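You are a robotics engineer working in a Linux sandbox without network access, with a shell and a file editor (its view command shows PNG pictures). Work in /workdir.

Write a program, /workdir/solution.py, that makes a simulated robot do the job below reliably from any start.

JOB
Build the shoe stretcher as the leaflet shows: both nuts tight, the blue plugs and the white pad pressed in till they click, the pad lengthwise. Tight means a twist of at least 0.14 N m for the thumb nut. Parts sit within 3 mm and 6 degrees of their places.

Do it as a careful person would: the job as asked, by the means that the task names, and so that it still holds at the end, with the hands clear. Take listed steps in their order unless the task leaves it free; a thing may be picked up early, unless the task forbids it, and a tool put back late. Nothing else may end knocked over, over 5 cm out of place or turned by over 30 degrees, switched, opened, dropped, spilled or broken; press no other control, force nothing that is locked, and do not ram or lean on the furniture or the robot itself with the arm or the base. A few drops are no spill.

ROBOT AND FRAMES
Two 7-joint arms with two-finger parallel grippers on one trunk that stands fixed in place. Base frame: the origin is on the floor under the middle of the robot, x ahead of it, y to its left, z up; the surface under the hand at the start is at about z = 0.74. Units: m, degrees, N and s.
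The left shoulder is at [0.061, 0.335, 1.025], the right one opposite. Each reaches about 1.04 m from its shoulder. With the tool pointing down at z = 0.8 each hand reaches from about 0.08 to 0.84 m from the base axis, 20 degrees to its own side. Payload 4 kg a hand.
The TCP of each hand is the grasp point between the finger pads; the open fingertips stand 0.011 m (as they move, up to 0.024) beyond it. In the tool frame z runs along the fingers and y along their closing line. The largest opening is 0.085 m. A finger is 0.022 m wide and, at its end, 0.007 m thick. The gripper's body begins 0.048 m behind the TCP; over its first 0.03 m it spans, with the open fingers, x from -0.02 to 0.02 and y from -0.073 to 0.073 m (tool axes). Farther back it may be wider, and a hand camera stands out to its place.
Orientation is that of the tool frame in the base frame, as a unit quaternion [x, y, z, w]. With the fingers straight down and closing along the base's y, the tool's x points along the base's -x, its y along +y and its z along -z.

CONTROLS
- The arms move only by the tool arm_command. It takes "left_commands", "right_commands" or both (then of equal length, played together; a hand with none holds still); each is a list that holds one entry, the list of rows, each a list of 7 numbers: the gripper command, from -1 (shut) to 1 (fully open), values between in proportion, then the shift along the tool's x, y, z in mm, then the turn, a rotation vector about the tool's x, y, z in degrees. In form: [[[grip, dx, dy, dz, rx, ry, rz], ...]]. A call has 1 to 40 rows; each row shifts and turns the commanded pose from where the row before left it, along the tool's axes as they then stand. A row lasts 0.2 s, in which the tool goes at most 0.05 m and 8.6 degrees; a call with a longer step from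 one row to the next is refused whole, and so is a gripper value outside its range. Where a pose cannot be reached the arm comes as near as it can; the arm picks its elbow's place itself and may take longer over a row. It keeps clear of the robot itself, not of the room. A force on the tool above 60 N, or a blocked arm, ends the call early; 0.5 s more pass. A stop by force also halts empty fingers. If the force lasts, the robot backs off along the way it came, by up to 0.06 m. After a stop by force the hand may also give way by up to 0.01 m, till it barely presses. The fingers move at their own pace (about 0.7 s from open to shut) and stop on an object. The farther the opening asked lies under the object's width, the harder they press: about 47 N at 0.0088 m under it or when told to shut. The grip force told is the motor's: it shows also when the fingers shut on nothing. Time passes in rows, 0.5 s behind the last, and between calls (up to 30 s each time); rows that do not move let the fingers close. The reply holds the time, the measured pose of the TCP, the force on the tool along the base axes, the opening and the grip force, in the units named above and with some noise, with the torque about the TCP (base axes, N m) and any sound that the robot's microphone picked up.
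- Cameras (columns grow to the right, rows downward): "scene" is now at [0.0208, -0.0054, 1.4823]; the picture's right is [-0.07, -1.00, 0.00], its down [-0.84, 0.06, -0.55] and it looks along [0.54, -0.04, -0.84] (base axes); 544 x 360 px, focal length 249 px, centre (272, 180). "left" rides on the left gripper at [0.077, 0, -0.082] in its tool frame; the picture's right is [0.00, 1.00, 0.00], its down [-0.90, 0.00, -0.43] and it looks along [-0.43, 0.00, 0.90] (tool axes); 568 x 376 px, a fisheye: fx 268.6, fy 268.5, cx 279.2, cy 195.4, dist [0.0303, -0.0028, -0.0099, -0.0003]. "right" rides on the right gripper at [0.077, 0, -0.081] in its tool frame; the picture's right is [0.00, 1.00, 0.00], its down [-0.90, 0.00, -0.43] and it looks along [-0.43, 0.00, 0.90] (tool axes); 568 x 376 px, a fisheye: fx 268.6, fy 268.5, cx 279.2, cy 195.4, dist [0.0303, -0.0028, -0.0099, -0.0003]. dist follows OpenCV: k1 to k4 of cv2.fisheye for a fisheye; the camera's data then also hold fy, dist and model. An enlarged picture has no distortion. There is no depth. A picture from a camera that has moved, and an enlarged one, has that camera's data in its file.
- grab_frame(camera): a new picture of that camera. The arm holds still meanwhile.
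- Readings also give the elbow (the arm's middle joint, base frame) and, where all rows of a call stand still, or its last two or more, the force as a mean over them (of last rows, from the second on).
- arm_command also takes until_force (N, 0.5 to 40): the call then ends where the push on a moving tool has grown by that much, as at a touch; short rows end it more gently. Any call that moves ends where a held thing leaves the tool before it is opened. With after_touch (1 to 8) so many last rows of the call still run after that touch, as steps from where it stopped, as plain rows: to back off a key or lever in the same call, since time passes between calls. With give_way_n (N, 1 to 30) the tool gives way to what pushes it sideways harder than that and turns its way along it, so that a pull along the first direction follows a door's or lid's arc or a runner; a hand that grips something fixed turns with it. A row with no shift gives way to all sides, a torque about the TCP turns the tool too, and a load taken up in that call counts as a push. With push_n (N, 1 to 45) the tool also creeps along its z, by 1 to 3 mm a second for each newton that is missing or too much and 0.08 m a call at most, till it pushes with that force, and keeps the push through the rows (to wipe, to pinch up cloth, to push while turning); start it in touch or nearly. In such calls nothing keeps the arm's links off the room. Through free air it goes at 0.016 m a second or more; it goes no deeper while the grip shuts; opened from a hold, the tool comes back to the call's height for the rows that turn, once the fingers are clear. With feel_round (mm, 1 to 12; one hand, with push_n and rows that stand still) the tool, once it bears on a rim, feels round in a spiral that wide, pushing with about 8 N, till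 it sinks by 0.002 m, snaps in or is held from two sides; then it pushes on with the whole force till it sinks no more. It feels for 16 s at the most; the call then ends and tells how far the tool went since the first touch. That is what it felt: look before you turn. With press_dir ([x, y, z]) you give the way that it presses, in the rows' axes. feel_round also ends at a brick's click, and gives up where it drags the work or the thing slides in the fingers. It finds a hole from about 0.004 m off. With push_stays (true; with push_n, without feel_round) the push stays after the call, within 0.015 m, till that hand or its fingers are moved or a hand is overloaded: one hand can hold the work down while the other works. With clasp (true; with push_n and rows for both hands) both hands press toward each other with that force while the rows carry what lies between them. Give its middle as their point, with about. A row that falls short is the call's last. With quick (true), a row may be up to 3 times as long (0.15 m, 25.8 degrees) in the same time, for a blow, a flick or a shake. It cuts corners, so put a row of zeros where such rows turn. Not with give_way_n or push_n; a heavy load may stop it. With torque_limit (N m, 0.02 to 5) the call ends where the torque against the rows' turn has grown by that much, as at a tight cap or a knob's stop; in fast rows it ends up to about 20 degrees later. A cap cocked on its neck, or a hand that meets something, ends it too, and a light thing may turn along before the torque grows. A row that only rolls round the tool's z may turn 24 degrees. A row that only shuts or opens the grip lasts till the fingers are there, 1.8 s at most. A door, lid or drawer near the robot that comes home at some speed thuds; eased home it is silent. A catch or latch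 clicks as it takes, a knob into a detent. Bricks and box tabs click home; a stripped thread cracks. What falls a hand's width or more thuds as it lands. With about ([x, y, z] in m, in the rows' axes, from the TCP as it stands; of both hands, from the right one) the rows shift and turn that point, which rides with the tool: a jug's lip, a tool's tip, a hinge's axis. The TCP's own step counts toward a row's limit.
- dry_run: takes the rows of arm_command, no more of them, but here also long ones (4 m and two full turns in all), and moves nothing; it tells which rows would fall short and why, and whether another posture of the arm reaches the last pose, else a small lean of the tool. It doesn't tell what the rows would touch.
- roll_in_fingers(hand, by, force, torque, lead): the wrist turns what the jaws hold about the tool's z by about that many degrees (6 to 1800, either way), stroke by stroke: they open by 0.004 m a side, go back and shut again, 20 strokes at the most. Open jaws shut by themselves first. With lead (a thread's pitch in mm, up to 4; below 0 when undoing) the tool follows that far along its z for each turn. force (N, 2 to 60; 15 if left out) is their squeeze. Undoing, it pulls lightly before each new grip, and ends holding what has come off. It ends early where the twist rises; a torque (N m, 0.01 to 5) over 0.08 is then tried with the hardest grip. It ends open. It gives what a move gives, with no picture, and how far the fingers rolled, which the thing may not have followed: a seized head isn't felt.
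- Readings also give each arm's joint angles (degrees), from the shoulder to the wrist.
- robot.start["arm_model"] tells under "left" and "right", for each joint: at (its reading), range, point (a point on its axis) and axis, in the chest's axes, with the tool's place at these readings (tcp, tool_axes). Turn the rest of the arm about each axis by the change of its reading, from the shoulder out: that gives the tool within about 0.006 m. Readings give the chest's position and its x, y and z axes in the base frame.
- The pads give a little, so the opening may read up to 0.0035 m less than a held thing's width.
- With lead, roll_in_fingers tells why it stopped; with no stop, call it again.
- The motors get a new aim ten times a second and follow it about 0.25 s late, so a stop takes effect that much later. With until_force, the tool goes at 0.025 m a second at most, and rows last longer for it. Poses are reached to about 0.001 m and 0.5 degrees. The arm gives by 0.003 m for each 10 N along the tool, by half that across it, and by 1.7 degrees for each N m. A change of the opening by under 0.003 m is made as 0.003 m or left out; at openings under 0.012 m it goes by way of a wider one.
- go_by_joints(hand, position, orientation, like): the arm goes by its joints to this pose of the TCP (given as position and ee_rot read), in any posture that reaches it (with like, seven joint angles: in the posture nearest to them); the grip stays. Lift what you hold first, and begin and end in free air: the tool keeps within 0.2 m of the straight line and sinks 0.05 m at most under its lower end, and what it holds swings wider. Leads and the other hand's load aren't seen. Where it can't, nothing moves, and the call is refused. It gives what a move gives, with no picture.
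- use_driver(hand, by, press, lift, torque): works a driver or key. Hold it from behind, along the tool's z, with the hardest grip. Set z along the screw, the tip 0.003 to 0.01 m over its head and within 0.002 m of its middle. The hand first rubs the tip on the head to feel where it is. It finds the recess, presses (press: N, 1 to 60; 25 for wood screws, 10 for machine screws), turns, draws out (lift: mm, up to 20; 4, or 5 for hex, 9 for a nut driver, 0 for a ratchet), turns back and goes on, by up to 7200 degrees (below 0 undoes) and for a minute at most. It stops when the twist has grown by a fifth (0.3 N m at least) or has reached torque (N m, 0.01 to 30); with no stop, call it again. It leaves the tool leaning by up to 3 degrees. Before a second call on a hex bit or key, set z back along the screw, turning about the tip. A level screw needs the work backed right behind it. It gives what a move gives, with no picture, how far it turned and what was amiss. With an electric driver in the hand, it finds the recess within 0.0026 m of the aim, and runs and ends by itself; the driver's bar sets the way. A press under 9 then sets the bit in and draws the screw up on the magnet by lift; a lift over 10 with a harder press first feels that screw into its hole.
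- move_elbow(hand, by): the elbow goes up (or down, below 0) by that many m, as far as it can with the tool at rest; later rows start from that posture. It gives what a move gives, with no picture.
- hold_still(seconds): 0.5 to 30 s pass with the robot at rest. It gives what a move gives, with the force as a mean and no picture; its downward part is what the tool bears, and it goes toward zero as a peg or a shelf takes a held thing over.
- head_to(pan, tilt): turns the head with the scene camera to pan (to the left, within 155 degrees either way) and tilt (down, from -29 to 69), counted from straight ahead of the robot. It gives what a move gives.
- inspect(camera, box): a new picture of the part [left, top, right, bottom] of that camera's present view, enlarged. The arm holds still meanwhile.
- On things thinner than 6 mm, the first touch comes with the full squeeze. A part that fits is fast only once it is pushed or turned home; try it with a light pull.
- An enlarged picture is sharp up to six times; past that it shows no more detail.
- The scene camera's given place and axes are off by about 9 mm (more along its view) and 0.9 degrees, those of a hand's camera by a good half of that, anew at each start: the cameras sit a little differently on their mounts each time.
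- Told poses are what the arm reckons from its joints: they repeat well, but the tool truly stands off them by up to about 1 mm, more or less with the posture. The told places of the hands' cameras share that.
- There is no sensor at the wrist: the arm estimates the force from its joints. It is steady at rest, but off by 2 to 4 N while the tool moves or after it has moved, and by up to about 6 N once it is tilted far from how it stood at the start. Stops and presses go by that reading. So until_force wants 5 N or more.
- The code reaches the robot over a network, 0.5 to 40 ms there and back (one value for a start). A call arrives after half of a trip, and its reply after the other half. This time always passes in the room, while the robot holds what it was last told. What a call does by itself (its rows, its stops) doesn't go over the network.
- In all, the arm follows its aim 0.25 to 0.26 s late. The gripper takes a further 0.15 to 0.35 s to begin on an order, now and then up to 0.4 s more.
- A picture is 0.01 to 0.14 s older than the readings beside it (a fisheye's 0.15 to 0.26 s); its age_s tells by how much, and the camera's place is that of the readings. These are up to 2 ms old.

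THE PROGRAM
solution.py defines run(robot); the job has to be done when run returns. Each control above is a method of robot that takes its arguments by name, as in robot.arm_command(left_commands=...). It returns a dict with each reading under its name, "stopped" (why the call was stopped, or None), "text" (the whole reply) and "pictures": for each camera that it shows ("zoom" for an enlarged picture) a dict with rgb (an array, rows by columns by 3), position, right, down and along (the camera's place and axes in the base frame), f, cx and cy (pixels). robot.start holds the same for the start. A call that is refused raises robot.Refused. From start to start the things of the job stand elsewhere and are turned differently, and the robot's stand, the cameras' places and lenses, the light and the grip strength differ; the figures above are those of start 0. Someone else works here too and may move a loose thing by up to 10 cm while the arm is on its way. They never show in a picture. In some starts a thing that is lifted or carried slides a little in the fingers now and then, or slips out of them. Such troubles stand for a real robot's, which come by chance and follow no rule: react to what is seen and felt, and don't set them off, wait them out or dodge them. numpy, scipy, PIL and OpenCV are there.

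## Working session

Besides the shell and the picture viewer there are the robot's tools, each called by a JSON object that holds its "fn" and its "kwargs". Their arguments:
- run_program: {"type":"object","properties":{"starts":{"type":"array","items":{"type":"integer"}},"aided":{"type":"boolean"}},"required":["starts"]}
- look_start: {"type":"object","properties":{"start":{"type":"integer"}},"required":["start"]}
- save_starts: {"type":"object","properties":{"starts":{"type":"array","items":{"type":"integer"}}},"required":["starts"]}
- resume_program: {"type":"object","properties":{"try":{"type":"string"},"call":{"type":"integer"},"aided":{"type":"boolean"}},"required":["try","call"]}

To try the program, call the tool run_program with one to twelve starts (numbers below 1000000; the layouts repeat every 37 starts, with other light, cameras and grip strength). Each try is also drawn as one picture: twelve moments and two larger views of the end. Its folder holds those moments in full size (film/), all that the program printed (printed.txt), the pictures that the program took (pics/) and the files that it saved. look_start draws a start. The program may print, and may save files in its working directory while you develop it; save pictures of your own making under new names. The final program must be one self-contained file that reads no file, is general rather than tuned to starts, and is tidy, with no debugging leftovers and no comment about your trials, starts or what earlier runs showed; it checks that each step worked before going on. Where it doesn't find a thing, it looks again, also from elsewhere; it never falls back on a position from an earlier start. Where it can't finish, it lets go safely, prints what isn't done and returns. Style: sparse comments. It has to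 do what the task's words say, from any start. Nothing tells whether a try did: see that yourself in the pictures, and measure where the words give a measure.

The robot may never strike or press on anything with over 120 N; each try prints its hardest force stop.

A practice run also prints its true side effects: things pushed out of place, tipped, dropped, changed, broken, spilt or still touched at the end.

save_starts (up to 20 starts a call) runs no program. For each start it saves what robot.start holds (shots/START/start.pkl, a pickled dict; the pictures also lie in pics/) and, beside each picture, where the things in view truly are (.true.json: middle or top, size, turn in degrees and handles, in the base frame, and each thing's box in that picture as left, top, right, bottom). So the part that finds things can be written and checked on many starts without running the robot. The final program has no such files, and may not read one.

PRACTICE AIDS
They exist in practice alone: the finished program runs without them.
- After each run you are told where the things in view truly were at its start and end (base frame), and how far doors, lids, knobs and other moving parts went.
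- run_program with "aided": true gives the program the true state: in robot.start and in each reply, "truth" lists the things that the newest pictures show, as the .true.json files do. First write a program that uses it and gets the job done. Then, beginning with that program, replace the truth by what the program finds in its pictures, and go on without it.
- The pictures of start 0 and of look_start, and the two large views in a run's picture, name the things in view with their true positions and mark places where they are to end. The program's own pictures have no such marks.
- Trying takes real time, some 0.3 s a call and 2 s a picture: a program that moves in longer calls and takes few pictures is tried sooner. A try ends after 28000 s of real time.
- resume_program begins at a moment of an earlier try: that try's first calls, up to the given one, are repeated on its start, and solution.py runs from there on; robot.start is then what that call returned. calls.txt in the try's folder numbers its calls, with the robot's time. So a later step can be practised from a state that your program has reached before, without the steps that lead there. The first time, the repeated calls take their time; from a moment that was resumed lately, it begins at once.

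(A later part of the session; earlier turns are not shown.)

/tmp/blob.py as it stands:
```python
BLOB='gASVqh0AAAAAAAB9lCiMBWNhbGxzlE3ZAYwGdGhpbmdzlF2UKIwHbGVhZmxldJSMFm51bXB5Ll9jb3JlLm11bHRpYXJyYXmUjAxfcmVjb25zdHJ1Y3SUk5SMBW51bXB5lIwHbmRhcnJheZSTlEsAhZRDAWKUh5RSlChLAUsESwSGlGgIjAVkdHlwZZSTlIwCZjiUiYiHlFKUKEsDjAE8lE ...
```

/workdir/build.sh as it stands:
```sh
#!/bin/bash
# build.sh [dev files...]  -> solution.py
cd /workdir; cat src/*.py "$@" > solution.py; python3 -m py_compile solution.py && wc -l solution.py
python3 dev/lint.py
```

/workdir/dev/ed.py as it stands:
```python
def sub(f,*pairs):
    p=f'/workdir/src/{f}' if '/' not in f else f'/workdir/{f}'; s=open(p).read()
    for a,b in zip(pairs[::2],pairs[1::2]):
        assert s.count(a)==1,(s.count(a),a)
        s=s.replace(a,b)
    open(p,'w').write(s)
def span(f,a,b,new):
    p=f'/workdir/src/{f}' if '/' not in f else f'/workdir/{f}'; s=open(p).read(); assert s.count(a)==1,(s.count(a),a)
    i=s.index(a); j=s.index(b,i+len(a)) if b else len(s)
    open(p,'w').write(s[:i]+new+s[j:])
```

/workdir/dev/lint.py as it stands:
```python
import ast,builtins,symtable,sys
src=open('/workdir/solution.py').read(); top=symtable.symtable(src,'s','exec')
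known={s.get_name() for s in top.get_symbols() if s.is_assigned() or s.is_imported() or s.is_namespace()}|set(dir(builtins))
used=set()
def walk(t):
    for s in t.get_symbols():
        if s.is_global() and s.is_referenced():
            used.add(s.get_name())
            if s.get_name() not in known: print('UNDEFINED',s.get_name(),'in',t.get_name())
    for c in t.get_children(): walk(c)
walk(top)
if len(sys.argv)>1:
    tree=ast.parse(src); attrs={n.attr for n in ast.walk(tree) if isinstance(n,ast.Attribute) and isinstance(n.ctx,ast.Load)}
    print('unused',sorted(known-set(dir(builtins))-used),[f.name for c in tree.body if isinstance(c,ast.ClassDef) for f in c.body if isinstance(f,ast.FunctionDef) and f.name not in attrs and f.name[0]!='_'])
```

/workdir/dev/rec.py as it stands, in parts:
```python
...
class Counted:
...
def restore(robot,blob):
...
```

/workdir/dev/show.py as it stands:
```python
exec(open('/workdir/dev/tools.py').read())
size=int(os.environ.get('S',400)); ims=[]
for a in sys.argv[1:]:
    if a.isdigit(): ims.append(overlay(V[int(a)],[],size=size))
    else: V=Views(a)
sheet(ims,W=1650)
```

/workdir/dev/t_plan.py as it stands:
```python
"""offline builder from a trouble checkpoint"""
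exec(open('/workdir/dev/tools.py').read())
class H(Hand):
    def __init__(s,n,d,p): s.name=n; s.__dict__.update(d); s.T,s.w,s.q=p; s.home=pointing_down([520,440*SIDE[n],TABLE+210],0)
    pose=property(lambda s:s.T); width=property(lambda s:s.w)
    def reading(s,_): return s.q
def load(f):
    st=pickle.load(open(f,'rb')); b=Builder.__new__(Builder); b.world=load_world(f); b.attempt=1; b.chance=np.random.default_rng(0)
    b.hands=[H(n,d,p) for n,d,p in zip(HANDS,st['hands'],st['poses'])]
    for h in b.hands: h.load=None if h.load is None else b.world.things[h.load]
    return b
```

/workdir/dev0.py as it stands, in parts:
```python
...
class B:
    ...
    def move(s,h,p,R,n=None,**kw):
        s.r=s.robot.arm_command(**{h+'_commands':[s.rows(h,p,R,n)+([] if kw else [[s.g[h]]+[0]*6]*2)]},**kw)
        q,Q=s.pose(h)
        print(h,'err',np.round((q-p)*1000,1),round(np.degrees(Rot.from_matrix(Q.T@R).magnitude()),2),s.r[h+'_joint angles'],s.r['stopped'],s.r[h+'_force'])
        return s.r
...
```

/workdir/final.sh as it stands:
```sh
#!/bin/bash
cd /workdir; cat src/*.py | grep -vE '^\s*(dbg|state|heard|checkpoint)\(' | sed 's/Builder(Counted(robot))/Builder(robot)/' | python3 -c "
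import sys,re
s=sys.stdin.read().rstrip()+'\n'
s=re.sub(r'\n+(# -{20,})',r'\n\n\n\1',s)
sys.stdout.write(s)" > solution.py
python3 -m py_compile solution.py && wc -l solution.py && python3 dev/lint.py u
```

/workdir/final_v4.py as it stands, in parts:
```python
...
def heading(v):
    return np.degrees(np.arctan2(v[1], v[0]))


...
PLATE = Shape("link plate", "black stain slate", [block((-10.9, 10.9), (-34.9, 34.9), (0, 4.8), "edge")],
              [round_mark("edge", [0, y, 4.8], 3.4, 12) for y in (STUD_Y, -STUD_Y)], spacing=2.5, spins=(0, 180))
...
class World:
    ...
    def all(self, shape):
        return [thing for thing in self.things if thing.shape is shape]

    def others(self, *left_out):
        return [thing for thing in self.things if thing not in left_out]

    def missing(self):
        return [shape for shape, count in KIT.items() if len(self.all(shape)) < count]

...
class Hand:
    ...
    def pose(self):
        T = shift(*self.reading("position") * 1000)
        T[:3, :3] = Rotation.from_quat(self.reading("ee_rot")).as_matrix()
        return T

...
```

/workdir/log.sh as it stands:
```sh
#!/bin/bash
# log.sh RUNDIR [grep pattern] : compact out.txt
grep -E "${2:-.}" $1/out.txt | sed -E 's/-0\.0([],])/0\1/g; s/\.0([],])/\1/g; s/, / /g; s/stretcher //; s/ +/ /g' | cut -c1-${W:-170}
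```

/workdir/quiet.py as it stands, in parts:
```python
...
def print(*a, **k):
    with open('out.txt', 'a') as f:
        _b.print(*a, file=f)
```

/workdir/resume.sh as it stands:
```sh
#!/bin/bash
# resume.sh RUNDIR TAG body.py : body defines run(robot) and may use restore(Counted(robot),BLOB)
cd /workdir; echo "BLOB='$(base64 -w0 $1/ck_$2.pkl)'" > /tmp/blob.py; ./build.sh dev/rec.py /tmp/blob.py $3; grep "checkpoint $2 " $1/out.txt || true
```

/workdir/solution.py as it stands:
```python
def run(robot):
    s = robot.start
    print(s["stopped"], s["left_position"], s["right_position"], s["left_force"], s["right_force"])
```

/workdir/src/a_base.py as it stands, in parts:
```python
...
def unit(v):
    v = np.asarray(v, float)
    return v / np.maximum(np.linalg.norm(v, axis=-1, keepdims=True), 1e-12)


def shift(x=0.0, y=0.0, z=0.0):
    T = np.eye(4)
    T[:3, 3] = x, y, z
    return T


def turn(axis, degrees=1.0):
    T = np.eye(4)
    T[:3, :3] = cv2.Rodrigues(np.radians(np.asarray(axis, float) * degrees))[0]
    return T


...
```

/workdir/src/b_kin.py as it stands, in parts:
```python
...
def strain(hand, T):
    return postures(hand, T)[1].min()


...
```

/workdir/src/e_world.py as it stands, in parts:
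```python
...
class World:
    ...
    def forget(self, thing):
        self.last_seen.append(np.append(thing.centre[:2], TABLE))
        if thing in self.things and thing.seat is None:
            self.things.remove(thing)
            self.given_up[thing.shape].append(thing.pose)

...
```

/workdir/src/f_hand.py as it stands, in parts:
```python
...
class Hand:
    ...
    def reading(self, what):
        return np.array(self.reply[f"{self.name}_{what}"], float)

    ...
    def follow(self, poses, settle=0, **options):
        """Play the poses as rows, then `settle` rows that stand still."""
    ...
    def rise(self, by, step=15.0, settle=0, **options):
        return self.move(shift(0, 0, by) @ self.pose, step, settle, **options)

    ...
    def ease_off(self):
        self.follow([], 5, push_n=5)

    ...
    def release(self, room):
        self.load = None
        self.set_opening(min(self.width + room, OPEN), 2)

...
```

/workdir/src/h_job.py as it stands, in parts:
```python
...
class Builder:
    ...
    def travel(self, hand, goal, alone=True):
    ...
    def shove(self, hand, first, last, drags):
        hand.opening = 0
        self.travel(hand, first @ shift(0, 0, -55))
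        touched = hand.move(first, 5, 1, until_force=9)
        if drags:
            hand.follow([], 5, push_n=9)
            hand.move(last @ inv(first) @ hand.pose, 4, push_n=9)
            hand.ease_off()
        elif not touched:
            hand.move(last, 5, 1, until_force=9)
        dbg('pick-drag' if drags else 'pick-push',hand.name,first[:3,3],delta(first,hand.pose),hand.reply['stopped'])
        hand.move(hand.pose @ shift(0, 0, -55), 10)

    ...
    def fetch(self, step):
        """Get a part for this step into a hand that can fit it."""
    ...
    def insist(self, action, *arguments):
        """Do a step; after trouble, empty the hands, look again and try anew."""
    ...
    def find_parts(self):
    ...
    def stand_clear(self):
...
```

{"fn": "resume_program", "kwargs": {"try": "059_start36", "call": 300}}

```text
start 36: the program ran to its end; ended at 673 s after 0 calls; force stops 0; side effects: none; picture: runs/063_start36/film.png
truly, at the start (base frame, m): stretcher bar middle [0.566, -0.049, 0.771], turned 107.0 degrees; stretcher spindle middle [0.716, 0.0, 0.76], turned -90.0 degrees; left toe half middle [0.78, -0.256, 0.757], turned -96.0 degrees; right toe half middle [0.709, -0.326, 0.757], turned -90.0 degrees; heel block middle [0.656, 0.274, 0.763], turned -162.0 degrees; link plate middle [0.776, 0.202, 0.748], turned -33.0 degrees; spacer ring middle [0.535, 0.136, 0.744], turned 119.0 degrees; spacer ring middle [0.544, 0.174, 0.744], turned -164.0 degrees; thumb nut middle [0.819, 0.088, 0.746], turned 12.0 degrees; thumb nut middle [0.633, 0.133, 0.746], turned 173.0 degrees; pressure plug middle [0.868, -0.258, 0.748], turned 174.0 degrees; pressure plug middle [0.598, -0.268, 0.748], turned -1.0 degrees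; pressure plug middle [0.644, -0.284, 0.748], turned -162.0 degrees; instep pad middle [0.566, -0.508, 0.752], turned 79.0 degrees
truly, at the end (base frame, m): stretcher bar middle [0.466, -0.123, 0.771], turned 90.0 degrees; stretcher spindle middle [0.467, -0.139, 0.755], turned 90.0 degrees; left toe half middle [0.436, 0.008, 0.761], turned 93.0 degrees; right toe half middle [0.493, 0.008, 0.761], turned 90.0 degrees; heel block middle [0.467, -0.201, 0.767], turned 90.0 degrees; link plate middle [0.408, -0.125, 0.742], turned -47.0 degrees; spacer ring middle [0.49, -0.058, 0.782], turned -157.0 degrees; spacer ring middle [0.442, -0.058, 0.782], turned -111.0 degrees; thumb nut middle [0.819, 0.088, 0.746], turned 12.0 degrees; thumb nut middle [0.633, 0.133, 0.746], turned 173.0 degrees; pressure plug middle [0.598, -0.268, 0.748], turned -1.0 degrees; pressure plug middle [0.644, -0.284, 0.748], turned -162.0 degrees; instep pad middle [0.566, -0.508, 0.752], turned 79.0 degrees
None [0.4344, -0.0664, 0.8268] [0.5191, -0.4404, 0.9505] [0.0, 1.2, 1.2] [2.0, -1.0, 1.2]
```

```bash
cd /workdir; cp solution.py dev/stub.py; cp final_v4.py solution.py; wc -l solution.py dev/stub.py
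```

```text
  2083 solution.py
     3 dev/stub.py
  2086 total
```

```bash
cd /workdir; cp dev/stub.py solution.py; python3 - <<'E'
L=[l.split() for l in open('runs/059_start36/calls.txt')]
prev=0;out=[]
for n,t,_,k in L:
    d=float(t)-prev; prev=float(t)
    out.append((f"\n{n}| " if int(n)%40==0 else '')+('I' if k=='inspect' else 'R' if k.startswith('roll') else f"{d:.1f}"))
print(' '.join(out[279:]))
E
```

```text
280| 6.8 I 1.3 2.9 1.6 1.1 0.6 1.3 1.9 7.3 I 3.8 I 4.6 I 3.8 I 5.6 I 1.2 2.9 1.5 1.2 2.6 I 2.2 1.3 1.1 2.6 I 1.3 2.9 1.5 1.1 3.8 I I 1.7 0.9 0.9 
320| 0.9 6.6 1.5 8.5 6.7 1.1 1.1 1.8 I I 6.1 0.7 3.1 2.0 1.9 1.5 1.3 7.3 I 1.2 2.9 1.4 1.1 3.1 I I 1.7 0.9 0.9 0.9 6.6 1.9 R 0.9 R 1.0 R 1.7 I 5.8 
360| I 3.2 1.3 1.9 R R 1.5 1.3 4.9 5.0 I 1.2 2.9 1.5 1.2 2.8 I 2.3 1.3 1.1 6.4 I 1.2 2.9 1.3 1.3 3.1 I I 1.7 1.0 0.9 0.9 6.5 1.4 1.1 1.0 0.9 0.9 0.9 
400| 6.5 1.3 1.2 0.9 0.9 0.9 0.9 6.6 1.3 R 0.9 R 1.0 R 1.7 I 5.3 I 3.0 1.4 1.7 R 1.3 1.3 5.1 3.0 I 1.3 2.9 1.3 1.3 1.3 1.2 4.1 6.6 1.9 I 1.0 2.1 1.5 
440| 1.3 1.6 4.3 4.0 I I 1.5 0.9 0.9 1.0 6.5 1.9 1.9 1.5 1.6 1.7 I 4.7 3.8 I 1.2 2.9 1.3 1.4 1.3 1.1 4.1 6.6 1.9 I 1.5 2.1 1.5 1.3 1.6 4.3 4.0 I I 1.5 
480| 1.0 0.9 0.9 6.5 1.9 2.0 1.5 1.7 1.8 I 4.3 5.2 I 1.3 2.9 1.5 1.3 4.4 I 2.2 1.4 1.1 4.4 I 1.2 2.9 1.1 1.4 1.3 1.1 4.2 1.3 1.9 6.4 I 3.8 I 16.0 I 2.4 
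520| I 4.5 I 1.2 3.0 1.1 1.5 1.3 1.2 1.3 1.9 5.4 I 2.6 I 2.4 I 2.8 I 17.0 I 2.8 I 4.8 I 1.2 2.9 1.5 1.2 2.8 I 2.2 1.5 1.2 8.2 I 1.9 I 1.6 2.9 
560| 1.5 1.3 1.6 1.9 3.1 6.1 2.0 I 1.5 2.1 1.5 1.3 1.7 4.3 4.8 I I 1.5 0.9 1.0 0.9 6.5 1.9 1.9 1.6 1.3 1.7 I 4.6 2.9 I 1.2 3.0 1.3 1.1 1.5 1.2 8.3 6.8 1.9 
600| I 1.5 2.1 1.4 1.3 1.5 8.4 4.0 I I 1.5 0.9 0.9 0.9 6.6 1.9 1.9 1.5 1.1 1.8 I 1.6 1.9 4.1
```

{"fn": "resume_program", "kwargs": {"try": "059_start36", "call": 286}}

```text
start 36: the program ran to its end; ended at 639 s after 0 calls; force stops 0; side effects: st link is still touched; picture: runs/064_start36/film.png
truly, at the start (base frame, m): stretcher bar middle [0.566, -0.049, 0.771], turned 107.0 degrees; stretcher spindle middle [0.716, 0.0, 0.76], turned -90.0 degrees; left toe half middle [0.78, -0.256, 0.757], turned -96.0 degrees; right toe half middle [0.709, -0.326, 0.757], turned -90.0 degrees; heel block middle [0.656, 0.274, 0.763], turned -162.0 degrees; link plate middle [0.776, 0.202, 0.748], turned -33.0 degrees; spacer ring middle [0.535, 0.136, 0.744], turned 119.0 degrees; spacer ring middle [0.544, 0.174, 0.744], turned -164.0 degrees; thumb nut middle [0.819, 0.088, 0.746], turned 12.0 degrees; thumb nut middle [0.633, 0.133, 0.746], turned 173.0 degrees; pressure plug middle [0.868, -0.258, 0.748], turned 174.0 degrees; pressure plug middle [0.598, -0.268, 0.748], turned -1.0 degrees; pressure plug middle [0.644, -0.284, 0.748], turned -162.0 degrees; instep pad middle [0.566, -0.508, 0.752], turned 79.0 degrees
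truly, at the end (base frame, m): stretcher bar middle [0.466, -0.123, 0.771], turned 90.0 degrees; stretcher spindle middle [0.466, -0.139, 0.755], turned 90.0 degrees; left toe half middle [0.436, 0.008, 0.761], turned 93.0 degrees; right toe half middle [0.493, 0.008, 0.761], turned 90.0 degrees; heel block middle [0.467, -0.201, 0.767], turned 90.0 degrees; link plate middle [0.43, -0.066, 0.834], turned -90.0 degrees; spacer ring middle [0.49, -0.058, 0.782], turned -157.0 degrees; spacer ring middle [0.442, -0.058, 0.782], turned -112.0 degrees; thumb nut middle [0.819, 0.088, 0.746], turned 12.0 degrees; thumb nut middle [0.633, 0.133, 0.746], turned 173.0 degrees; pressure plug middle [0.598, -0.268, 0.748], turned -1.0 degrees; pressure plug middle [0.644, -0.284, 0.748], turned -162.0 degrees; instep pad middle [0.566, -0.508, 0.752], turned 79.0 degrees
None [0.4273, -0.0655, 0.8566] [0.5192, -0.4405, 0.9663] [-0.6, 1.8, 0.4] [0.5, -1.1, 0.5]
```

```bash
cd /workdir; cp final_v4.py solution.py
```

```text
(no output)
```

```bash
cd /workdir; W=150 ./log.sh runs/061_start36 | sed -n '/== checkpoint 6/,/== checkpoint 7/p' | grep -vE "as thought|^ feel|travel" | head -24; cp dev/stub.py solution.py
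```

```text
== checkpoint 6 call 208 433s
confirm link plate [49 50] [-2.1 1.1 5.9 9.6 0.2 3.9] 0.79
!! TROUBLE 1 the link plate is hemmed in 212
searched; missing []
confirm link plate [51] [0.8 1.3 0 0 0 0.1] 0.98
pick left link plate [778.33 202.51 748.41] lean 13.0 carry 14 [-0.3 -0.3 0.3 -0.2 0.1 -0.3] None
 grasp 70.0 70 45.7
hold link plate 52 kept [-1.4 -0.2 0.3 0 0 -0.7] 0.98 slid [-1.5 -0.1 0.4 0 0 -0.7] 0.96
confirm link plate [53] [0.2 -0.8 0 -0.1 0.2 -0.5] 1.0
pick left link plate [660.14 239.68 742.4 ] lean 0.0 fit 14 [-0.3 0.5 -0.1 0.2 -0.2 0.1] None
 grasp 22.0 22 45.2
hold link plate 54 kept [-0.7 0 0.1 0 0 -0.3] 0.99 slid [-0.8 0 0.2 0 0 -0.4] 0.99
work 55 [-1.5 -0.1 0 0 0 -0.1] 0.91
aimed (0 0) [0.65 0. ]
 sinks 0.2 [-0.8 1.2 0. ]
 lowered 0.4 [-0.6 1.7 3.6] []
seated [ 0.2 -0.8 0.4] [0. 0.1 0.1] [1.7 0.6 3.6] 
work 56 [-0.8 -0.1 0 0 0 0.2] 0.88
height 56 [0.6 0.1 0.3 0 0.3 -0.3] 0.99 3.3 0.87
 press 12 815.4 [-2.4 4.8 11.7] []
 press 16 815.4 [-3.2 5.7 15.1] []
pressed link plate 0.6 False [-0.8 2.9 5. ]
== checkpoint 7 call 253 536s
```

{"fn": "resume_program", "kwargs": {"try": "059_start36", "call": 261}}

```text
start 36: the program ran to its end; ended at 580 s after 0 calls; force stops 1, the hardest at 60 N; side effects: st link is still touched; picture: runs/065_start36/film.png
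truly, at the start (base frame, m): stretcher bar middle [0.566, -0.049, 0.771], turned 107.0 degrees; stretcher spindle middle [0.716, 0.0, 0.76], turned -90.0 degrees; left toe half middle [0.78, -0.256, 0.757], turned -96.0 degrees; right toe half middle [0.709, -0.326, 0.757], turned -90.0 degrees; heel block middle [0.656, 0.274, 0.763], turned -162.0 degrees; link plate middle [0.776, 0.202, 0.748], turned -33.0 degrees; spacer ring middle [0.535, 0.136, 0.744], turned 119.0 degrees; spacer ring middle [0.544, 0.174, 0.744], turned -164.0 degrees; thumb nut middle [0.819, 0.088, 0.746], turned 12.0 degrees; thumb nut middle [0.633, 0.133, 0.746], turned 173.0 degrees; pressure plug middle [0.868, -0.258, 0.748], turned 174.0 degrees; pressure plug middle [0.598, -0.268, 0.748], turned -1.0 degrees; pressure plug middle [0.644, -0.284, 0.748], turned -162.0 degrees; instep pad middle [0.566, -0.508, 0.752], turned 79.0 degrees
truly, at the end (base frame, m): stretcher bar middle [0.466, -0.123, 0.771], turned 90.0 degrees; stretcher spindle middle [0.466, -0.139, 0.755], turned 90.0 degrees; left toe half middle [0.436, 0.008, 0.761], turned 93.0 degrees; right toe half middle [0.493, 0.008, 0.761], turned 90.0 degrees; heel block middle [0.467, -0.201, 0.767], turned 90.0 degrees; link plate middle [0.752, 0.193, 0.742], turned -36.0 degrees; spacer ring middle [0.49, -0.058, 0.782], turned -157.0 degrees; spacer ring middle [0.442, -0.058, 0.782], turned -112.0 degrees; thumb nut middle [0.819, 0.088, 0.746], turned 12.0 degrees; thumb nut middle [0.633, 0.133, 0.746], turned 173.0 degrees; pressure plug middle [0.598, -0.268, 0.748], turned -1.0 degrees; pressure plug middle [0.644, -0.284, 0.748], turned -162.0 degrees; instep pad middle [0.566, -0.508, 0.752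], turned 79.0 degrees; leaflet middle [1.065, 0.03, 0.873], turned -95.0 degrees
stopped in row 10 (left hand): the force on the tool passed its limit at 60 N (the readings are from after the stop); the commanded pose is now the measured one [0.7412, 0.1938, 0.7697] [0.5194, -0.4401, 0.9483] [-0.5, 1.2, 0.9] [0.6, -3.6, 0.9]
```

```bash
cd /workdir; cp final_v4.py solution.py
```

```text
(no output)
```

```bash
cd /workdir; S=420 dev/show.py runs/061_start36 49 50 51 52 2>&1 | tail -1; cat > /tmp/t3.py <<'E'
exec(open('/workdir/dev/t_plan.py').read())
np.set_printoptions(precision=1,suppress=True)
b=load('/workdir/runs/061_start36/ck_t212.pkl'); p=b.world.all(PLATE)[0]
print(p.centre,p.pose[2,:3].round(2).tolist(),p.height)
for t in b.world.others(p):
    d=cKDTree(t.cloud).query(p.cloud)[0].min()
    if d<90: print(t.shape.name,t.centre,round(heading(t.pose[:3,0])),round(d))
print([s.name for s in b.world.missing()])
E
./build.sh dev/rec.py >/dev/null; python3 /tmp/t3.py; cp final_v4.py solution.py
```

```text
bash: line 35: dev/show.py: Permission denied
[777.6 201.2 748.4] [0.1, -0.13, 0.99] 0.2528820284660469
spindle rest [716.   -7.9 750.6] -90 72
thumb nut [820.   89.2 745.8] 0 82
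cradle [786.9 240.4 745.2] 0 1
[]
```

View /workdir/v/a.png

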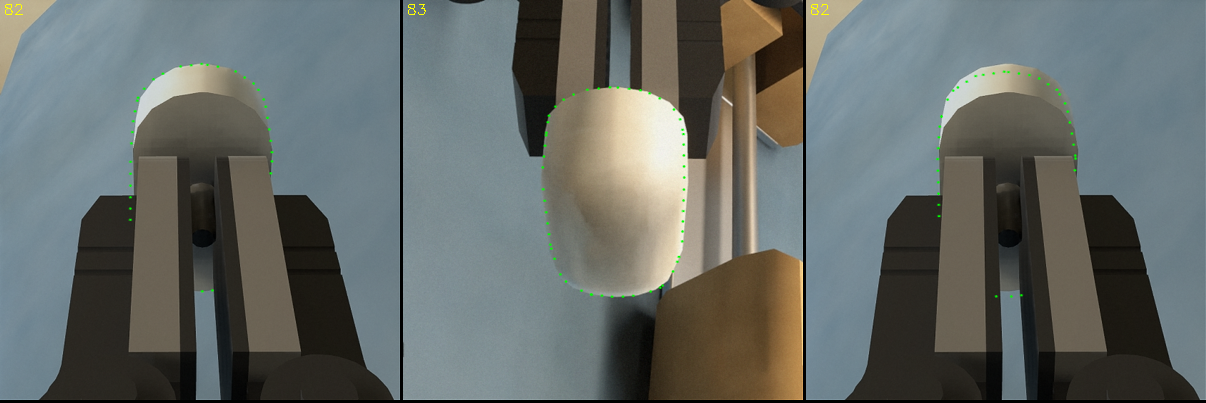

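```bash
cd /workdir; ./build.sh dev/rec.py >/dev/null; S=400 python3 dev/show.py runs/061_start36 49 50 51 2>&1 | tail -1; cp final_v4.py solution.py; ls -l v/a.png
```

```text
-rw-r--r-- 1 agent agent 729114 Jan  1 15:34 v/a.png
```

View /workdir/v/a.png

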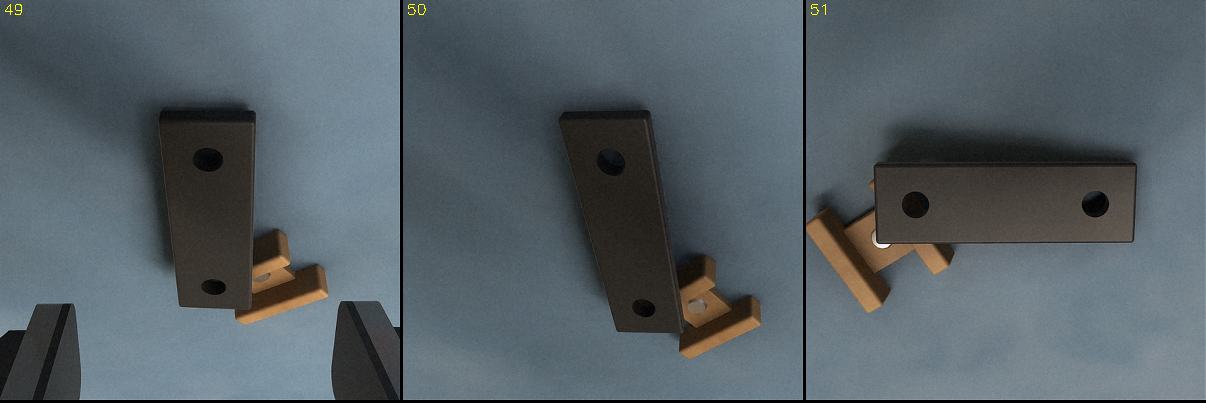

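```bash
cd /workdir; python3 - <<'E'
exec(open('dev/ed.py').read())
sub('h_job.py','''            hand.follow([], 5, push_n=9)
            hand.move(last @ inv(first) @ hand.pose, 4, push_n=9)
            hand.ease_off()
        elif not touched:
            hand.move(last, 5, 1, until_force=9)
''','''            hand.follow([], 5, push_n=9)
        if drags or not touched:
            hand.move(last @ inv(first) @ hand.pose, 4, 1, until_force=12)
''')
E
tail -12 runs/053_start30/solution.py | cut -c1-170; head -2 runs/053_start30/calls.txt; grep -E "pick-|TROUBLE" runs/053_start30/out.txt | head -5
cat > dev/x_drag.py <<'E'
def run(robot):
    h=Hand.__new__(Hand); h.robot,h.name,h.reply,h.opening,h.load=robot,'left',robot.start,0,None
    print('before',h.pose[:3,3].round(1),'tool z',h.pose[:3,2].round(2),h.reading('force'))
    way=np.array([741.2,193.8,0])-h.pose[:3,3]*[1,1,0]
    print(h.move(shift(*unit(way)*35)@h.pose,4,1,until_force=12))
    print('after',h.pose[:3,3].round(1),h.reading('force'))
    h.move(h.pose@shift(0,0,-55),10)
E
./build.sh dev/rec.py dev/x_drag.py
```

```text
def run(robot):
    """resume in a try of another build: the checkpoint gives the mounts and a rough world"""
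    b=restore(Counted(robot),BLOB); k0=len(b.world.work)-1
    for h in b.hands: h.opening=h.width
    b.withdraw()
    for t in b.world.loose(STEPS[k0].shape): b.world.things.remove(t)
    b.world.last_seen=[apply(b.bar.pose,STEPS[k0].seat[:3,3]*[1,1,0])]
    b.search()
    for k in range(k0,k0+1):
        checkpoint(b,k); b.insist(b.fit,STEPS[k])
    b.stand_clear()
TRIES=7
1 5.3 s arm_command
2 11.0 s arm_command
!! TROUBLE 1 no grasp reaches the link plate 312
pick-drag left [423.05  79.33 769.  ] [72.1, 3.1, -0.3, -0.2, -0.2, -0.3] None
!! TROUBLE 2 no grasp reaches the link plate 326
2182 solution.py
```

{"fn": "resume_program", "kwargs": {"try": "059_start36", "call": 260}}

```text
start 36: the program ran to its end; ended at 582 s after 2 calls; force stops 0; side effects: none; picture: runs/066_start36/film.png
truly, at the start (base frame, m): stretcher bar middle [0.566, -0.049, 0.771], turned 107.0 degrees; stretcher spindle middle [0.716, 0.0, 0.76], turned -90.0 degrees; left toe half middle [0.78, -0.256, 0.757], turned -96.0 degrees; right toe half middle [0.709, -0.326, 0.757], turned -90.0 degrees; heel block middle [0.656, 0.274, 0.763], turned -162.0 degrees; link plate middle [0.776, 0.202, 0.748], turned -33.0 degrees; spacer ring middle [0.535, 0.136, 0.744], turned 119.0 degrees; spacer ring middle [0.544, 0.174, 0.744], turned -164.0 degrees; thumb nut middle [0.819, 0.088, 0.746], turned 12.0 degrees; thumb nut middle [0.633, 0.133, 0.746], turned 173.0 degrees; pressure plug middle [0.868, -0.258, 0.748], turned 174.0 degrees; pressure plug middle [0.598, -0.268, 0.748], turned -1.0 degrees; pressure plug middle [0.644, -0.284, 0.748], turned -162.0 degrees; instep pad middle [0.566, -0.508, 0.752], turned 79.0 degrees
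truly, at the end (base frame, m): stretcher bar middle [0.466, -0.123, 0.771], turned 90.0 degrees; stretcher spindle middle [0.466, -0.139, 0.755], turned 90.0 degrees; left toe half middle [0.436, 0.008, 0.761], turned 93.0 degrees; right toe half middle [0.493, 0.008, 0.761], turned 90.0 degrees; heel block middle [0.467, -0.201, 0.767], turned 90.0 degrees; link plate middle [0.752, 0.192, 0.742], turned -38.0 degrees; spacer ring middle [0.49, -0.058, 0.782], turned -157.0 degrees; spacer ring middle [0.442, -0.058, 0.782], turned -112.0 degrees; thumb nut middle [0.819, 0.088, 0.746], turned 12.0 degrees; thumb nut middle [0.633, 0.133, 0.746], turned 173.0 degrees; pressure plug middle [0.598, -0.268, 0.748], turned -1.0 degrees; pressure plug middle [0.644, -0.284, 0.748], turned -162.0 degrees; instep pad middle [0.566, -0.508, 0.752], turned 79.0 degrees; leaflet middle [1.065, 0.03, 0.873], turned -95.0 degrees
before [772.5 200.8 776.9] tool z [ 0. -0. -1.] [-2.2  1.4  8.1]
None
after [737.8 193.5 769.9] [-0.5  0.7  0.1]
```

```bash
cd /workdir; cp final_v4.py solution.py
```

```text
(no output)
```

```bash
cd /workdir; diff runs/051_start30/calls.txt runs/053_start30/calls.txt | head -2; wc -l runs/053_start30/calls.txt; grep "^BLOB=" runs/053_start30/solution.py > /tmp/blob.py; tail -12 runs/053_start30/solution.py > dev/x_pocket.py; ./build.sh dev/rec.py /tmp/blob.py dev/x_pocket.py; head -8 runs/053_start30/out.txt | cut -c1-120; cp solution.py /tmp/pocket.py; cp final_v4.py solution.py
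```

```text
272,557c272,354
< 272 626.3 s arm_command
354 runs/053_start30/calls.txt
2188 solution.py
   travel left [0.7, 0.0, 0.1, 0.0, 0.1, 0.4] [ 76.  16.  22. 101.  21.  64. -94.] [  36.   17.  -29.  100.   36.   71. 
   travel left [-0.8, -0.0, 0.3, 0.0, 0.1, -0.2] [  84.   28.   20.   82.   16.   75. -100.] [  43.   35.  -50.   81.   
find_work 1 [-0.9, -1.3, 0.0, -0.0, 0.0, 0.4] 0.88
  as thought 1.0
confirm instep pad [1, 2] [-2.9, 1.3, -0.1, -0.0, 0.0, -2.5] 1.0
  as thought 1.0
confirm thumb nut [2] [-0.2, -1.0, -0.0, 0.0, -0.0, 0.0] 1.0
   travel left [-0.5, 0.3, 0.0, 0.0, -0.4, -0.1] [ 70.  11.  26. 107.  24.  59. -86.] [  18.   13.  -37.  106.   37.   6
```

```bash
cd /workdir; cp /tmp/pocket.py solution.py
```

```text
(no output)
```

{"fn": "resume_program", "kwargs": {"try": "051_start30", "call": 271}}

```text
refused: try: one of 060_start140, 060_start130, 060_start124, 060_start141, 061_start124, 061_start36, 061_start141, 062_start36, 063_start36, 064_start36, 065_start36, 066_start36
```

```bash
cd /workdir; cp final_v4.py solution.py; W=130 ./log.sh runs/067_start30 'TROUBLE|pick|STOP|confirm link|pressed'
```

```text
grep: runs/067_start30/out.txt: No such file or directory
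```

```bash
cd /workdir; cat > dev/x_pocket.py <<'E'
def run(robot):
    b=restore(Counted(robot),BLOB); step=STEPS[6]
    hand=b.fetch(step); thing=hand.load
    opts=[(strain(hand.name,T),T) for s in (1,-1) for a in (90,-90) for T in [b.bar.pose@shift(0,33*s,7)@turn(Z,a)@inv(hand.hold)]]
    T=min(opts,key=lambda o:o[0])[1]
    b.travel(hand,shift(0,0,60)@T); hand.move(T,5,1,until_force=9); hand.release(5); hand.rise(70); b.world.forget(thing)
    b.find_parts()
    b.insist(b.fit,step); b.stand_clear()
TRIES=7
E
./resume.sh runs/061_start141 6 dev/x_pocket.py
```

```text
2185 solution.py
== checkpoint 6 call 268 537s
```

{"fn": "resume_program", "kwargs": {"try": "061_start141", "call": 268}}

```text
start 141: the program ran to its end; ended at 837 s after 106 calls; force stops 0; side effects: none; picture: runs/067_start141/film.png
truly, at the start (base frame, m): stretcher bar middle [0.394, 0.128, 0.771], turned -162.0 degrees; stretcher spindle middle [0.616, 0.101, 0.76], turned -90.0 degrees; left toe half middle [0.689, -0.173, 0.757], turned -79.0 degrees; right toe half middle [0.581, -0.191, 0.757], turned -60.0 degrees; heel block middle [0.795, 0.36, 0.763], turned -97.0 degrees; link plate middle [0.677, 0.258, 0.742], turned -2.0 degrees; spacer ring middle [0.606, 0.474, 0.744], turned -140.0 degrees; spacer ring middle [0.463, 0.379, 0.744], turned 175.0 degrees; thumb nut middle [0.459, 0.327, 0.746], turned 37.0 degrees; thumb nut middle [0.577, 0.595, 0.746], turned -18.0 degrees; pressure plug middle [0.75, -0.327, 0.748], turned -110.0 degrees; pressure plug middle [0.668, -0.454, 0.748], turned 141.0 degrees; pressure plug middle [0.568, -0.443, 0.748], turned -77.0 degrees; instep pad middle [0.409, -0.218, 0.752], turned 90.0 degrees
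truly, at the end (base frame, m): stretcher bar middle [0.38, 0.1, 0.771], turned -89.0 degrees; stretcher spindle middle [0.379, 0.114, 0.755], turned -89.0 degrees; left toe half middle [0.41, -0.03, 0.761], turned -88.0 degrees; right toe half middle [0.355, -0.031, 0.761], turned -89.0 degrees; heel block middle [0.379, 0.178, 0.767], turned -89.0 degrees; link plate middle [0.381, 0.036, 0.788], turned 91.0 degrees; spacer ring middle [0.357, 0.035, 0.782], turned 81.0 degrees; spacer ring middle [0.405, 0.036, 0.782], turned 57.0 degrees; thumb nut middle [0.459, 0.327, 0.746], turned 37.0 degrees; thumb nut middle [0.577, 0.595, 0.746], turned -18.0 degrees; pressure plug middle [0.75, -0.327, 0.748], turned -110.0 degrees; pressure plug middle [0.668, -0.454, 0.748], turned 141.0 degrees; pressure plug middle [0.568, -0.443, 0.748], turned -77.0 degrees; instep pad middle [0.409, -0.218, 0.752], turned 90.0 degrees
```

```bash
cd /workdir; cp final_v4.py solution.py; d=$(ls -d runs/06*_start141 | tail -1); echo $d; W=130 ./log.sh $d 'TROUBLE|pick|STOP|confirm link|pressed'
```

```text
runs/067_start141
confirm link plate [1] [-0.2 0.9 -0.1 0 0 0.3] 1.0
pick left link plate [677.4 258.6 742.41] lean 0.0 fit 14 [0.2 0.4 -0.3 -0.2 -0.3 0.1] None
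confirm link plate [4 5] [0.4 -0.3 0 0 0 -179.9] 0.96
confirm link plate [6 7] [0.2 -0.6 0 0 0 0] 0.75
!! TROUBLE 1 no grasp reaches the link plate 290
confirm link plate [20 21] [-0.1 -0.3 0 0 0 0.1] 0.84
pick-drag left [414.33 104.19 769.02] [61.8 -33.3 -0.8 0.1 0.1 0.2] None
!! TROUBLE 2 no grasp reaches the link plate 328
confirm link plate [26 27] [0.4 0.4 -0.1 0 0 0.1] 0.95
confirm link plate [28] [-2.8 0 0 0 0 0] 1.0
pick right link plate [474.49 69.65 742.4 ] lean 0.0 fit 14 [-0.2 0 -0.1 0.1 0.1 0] None
pressed link plate -0.4 False [ 0.7 -2.1 4.9]
```

```bash
cd /workdir; ./final.sh; cp solution.py final_v5.py; rm -rf src_v9; cp -r src src_v9; diff final_v4.py final_v5.py; grep -cE "dbg|checkpoint|Counted|open\(|pickle|truth" solution.py
```

```text
2081 solution.py
unused ['TOE_SEATS', 'run', 'side'] []
1696,1699c1696,1697
<             hand.move(last @ inv(first) @ hand.pose, 4, push_n=9)
<             hand.ease_off()
<         elif not touched:
<             hand.move(last, 5, 1, until_force=9)
---
>         if drags or not touched:
>             hand.move(last @ inv(first) @ hand.pose, 4, 1, until_force=12)
0
```

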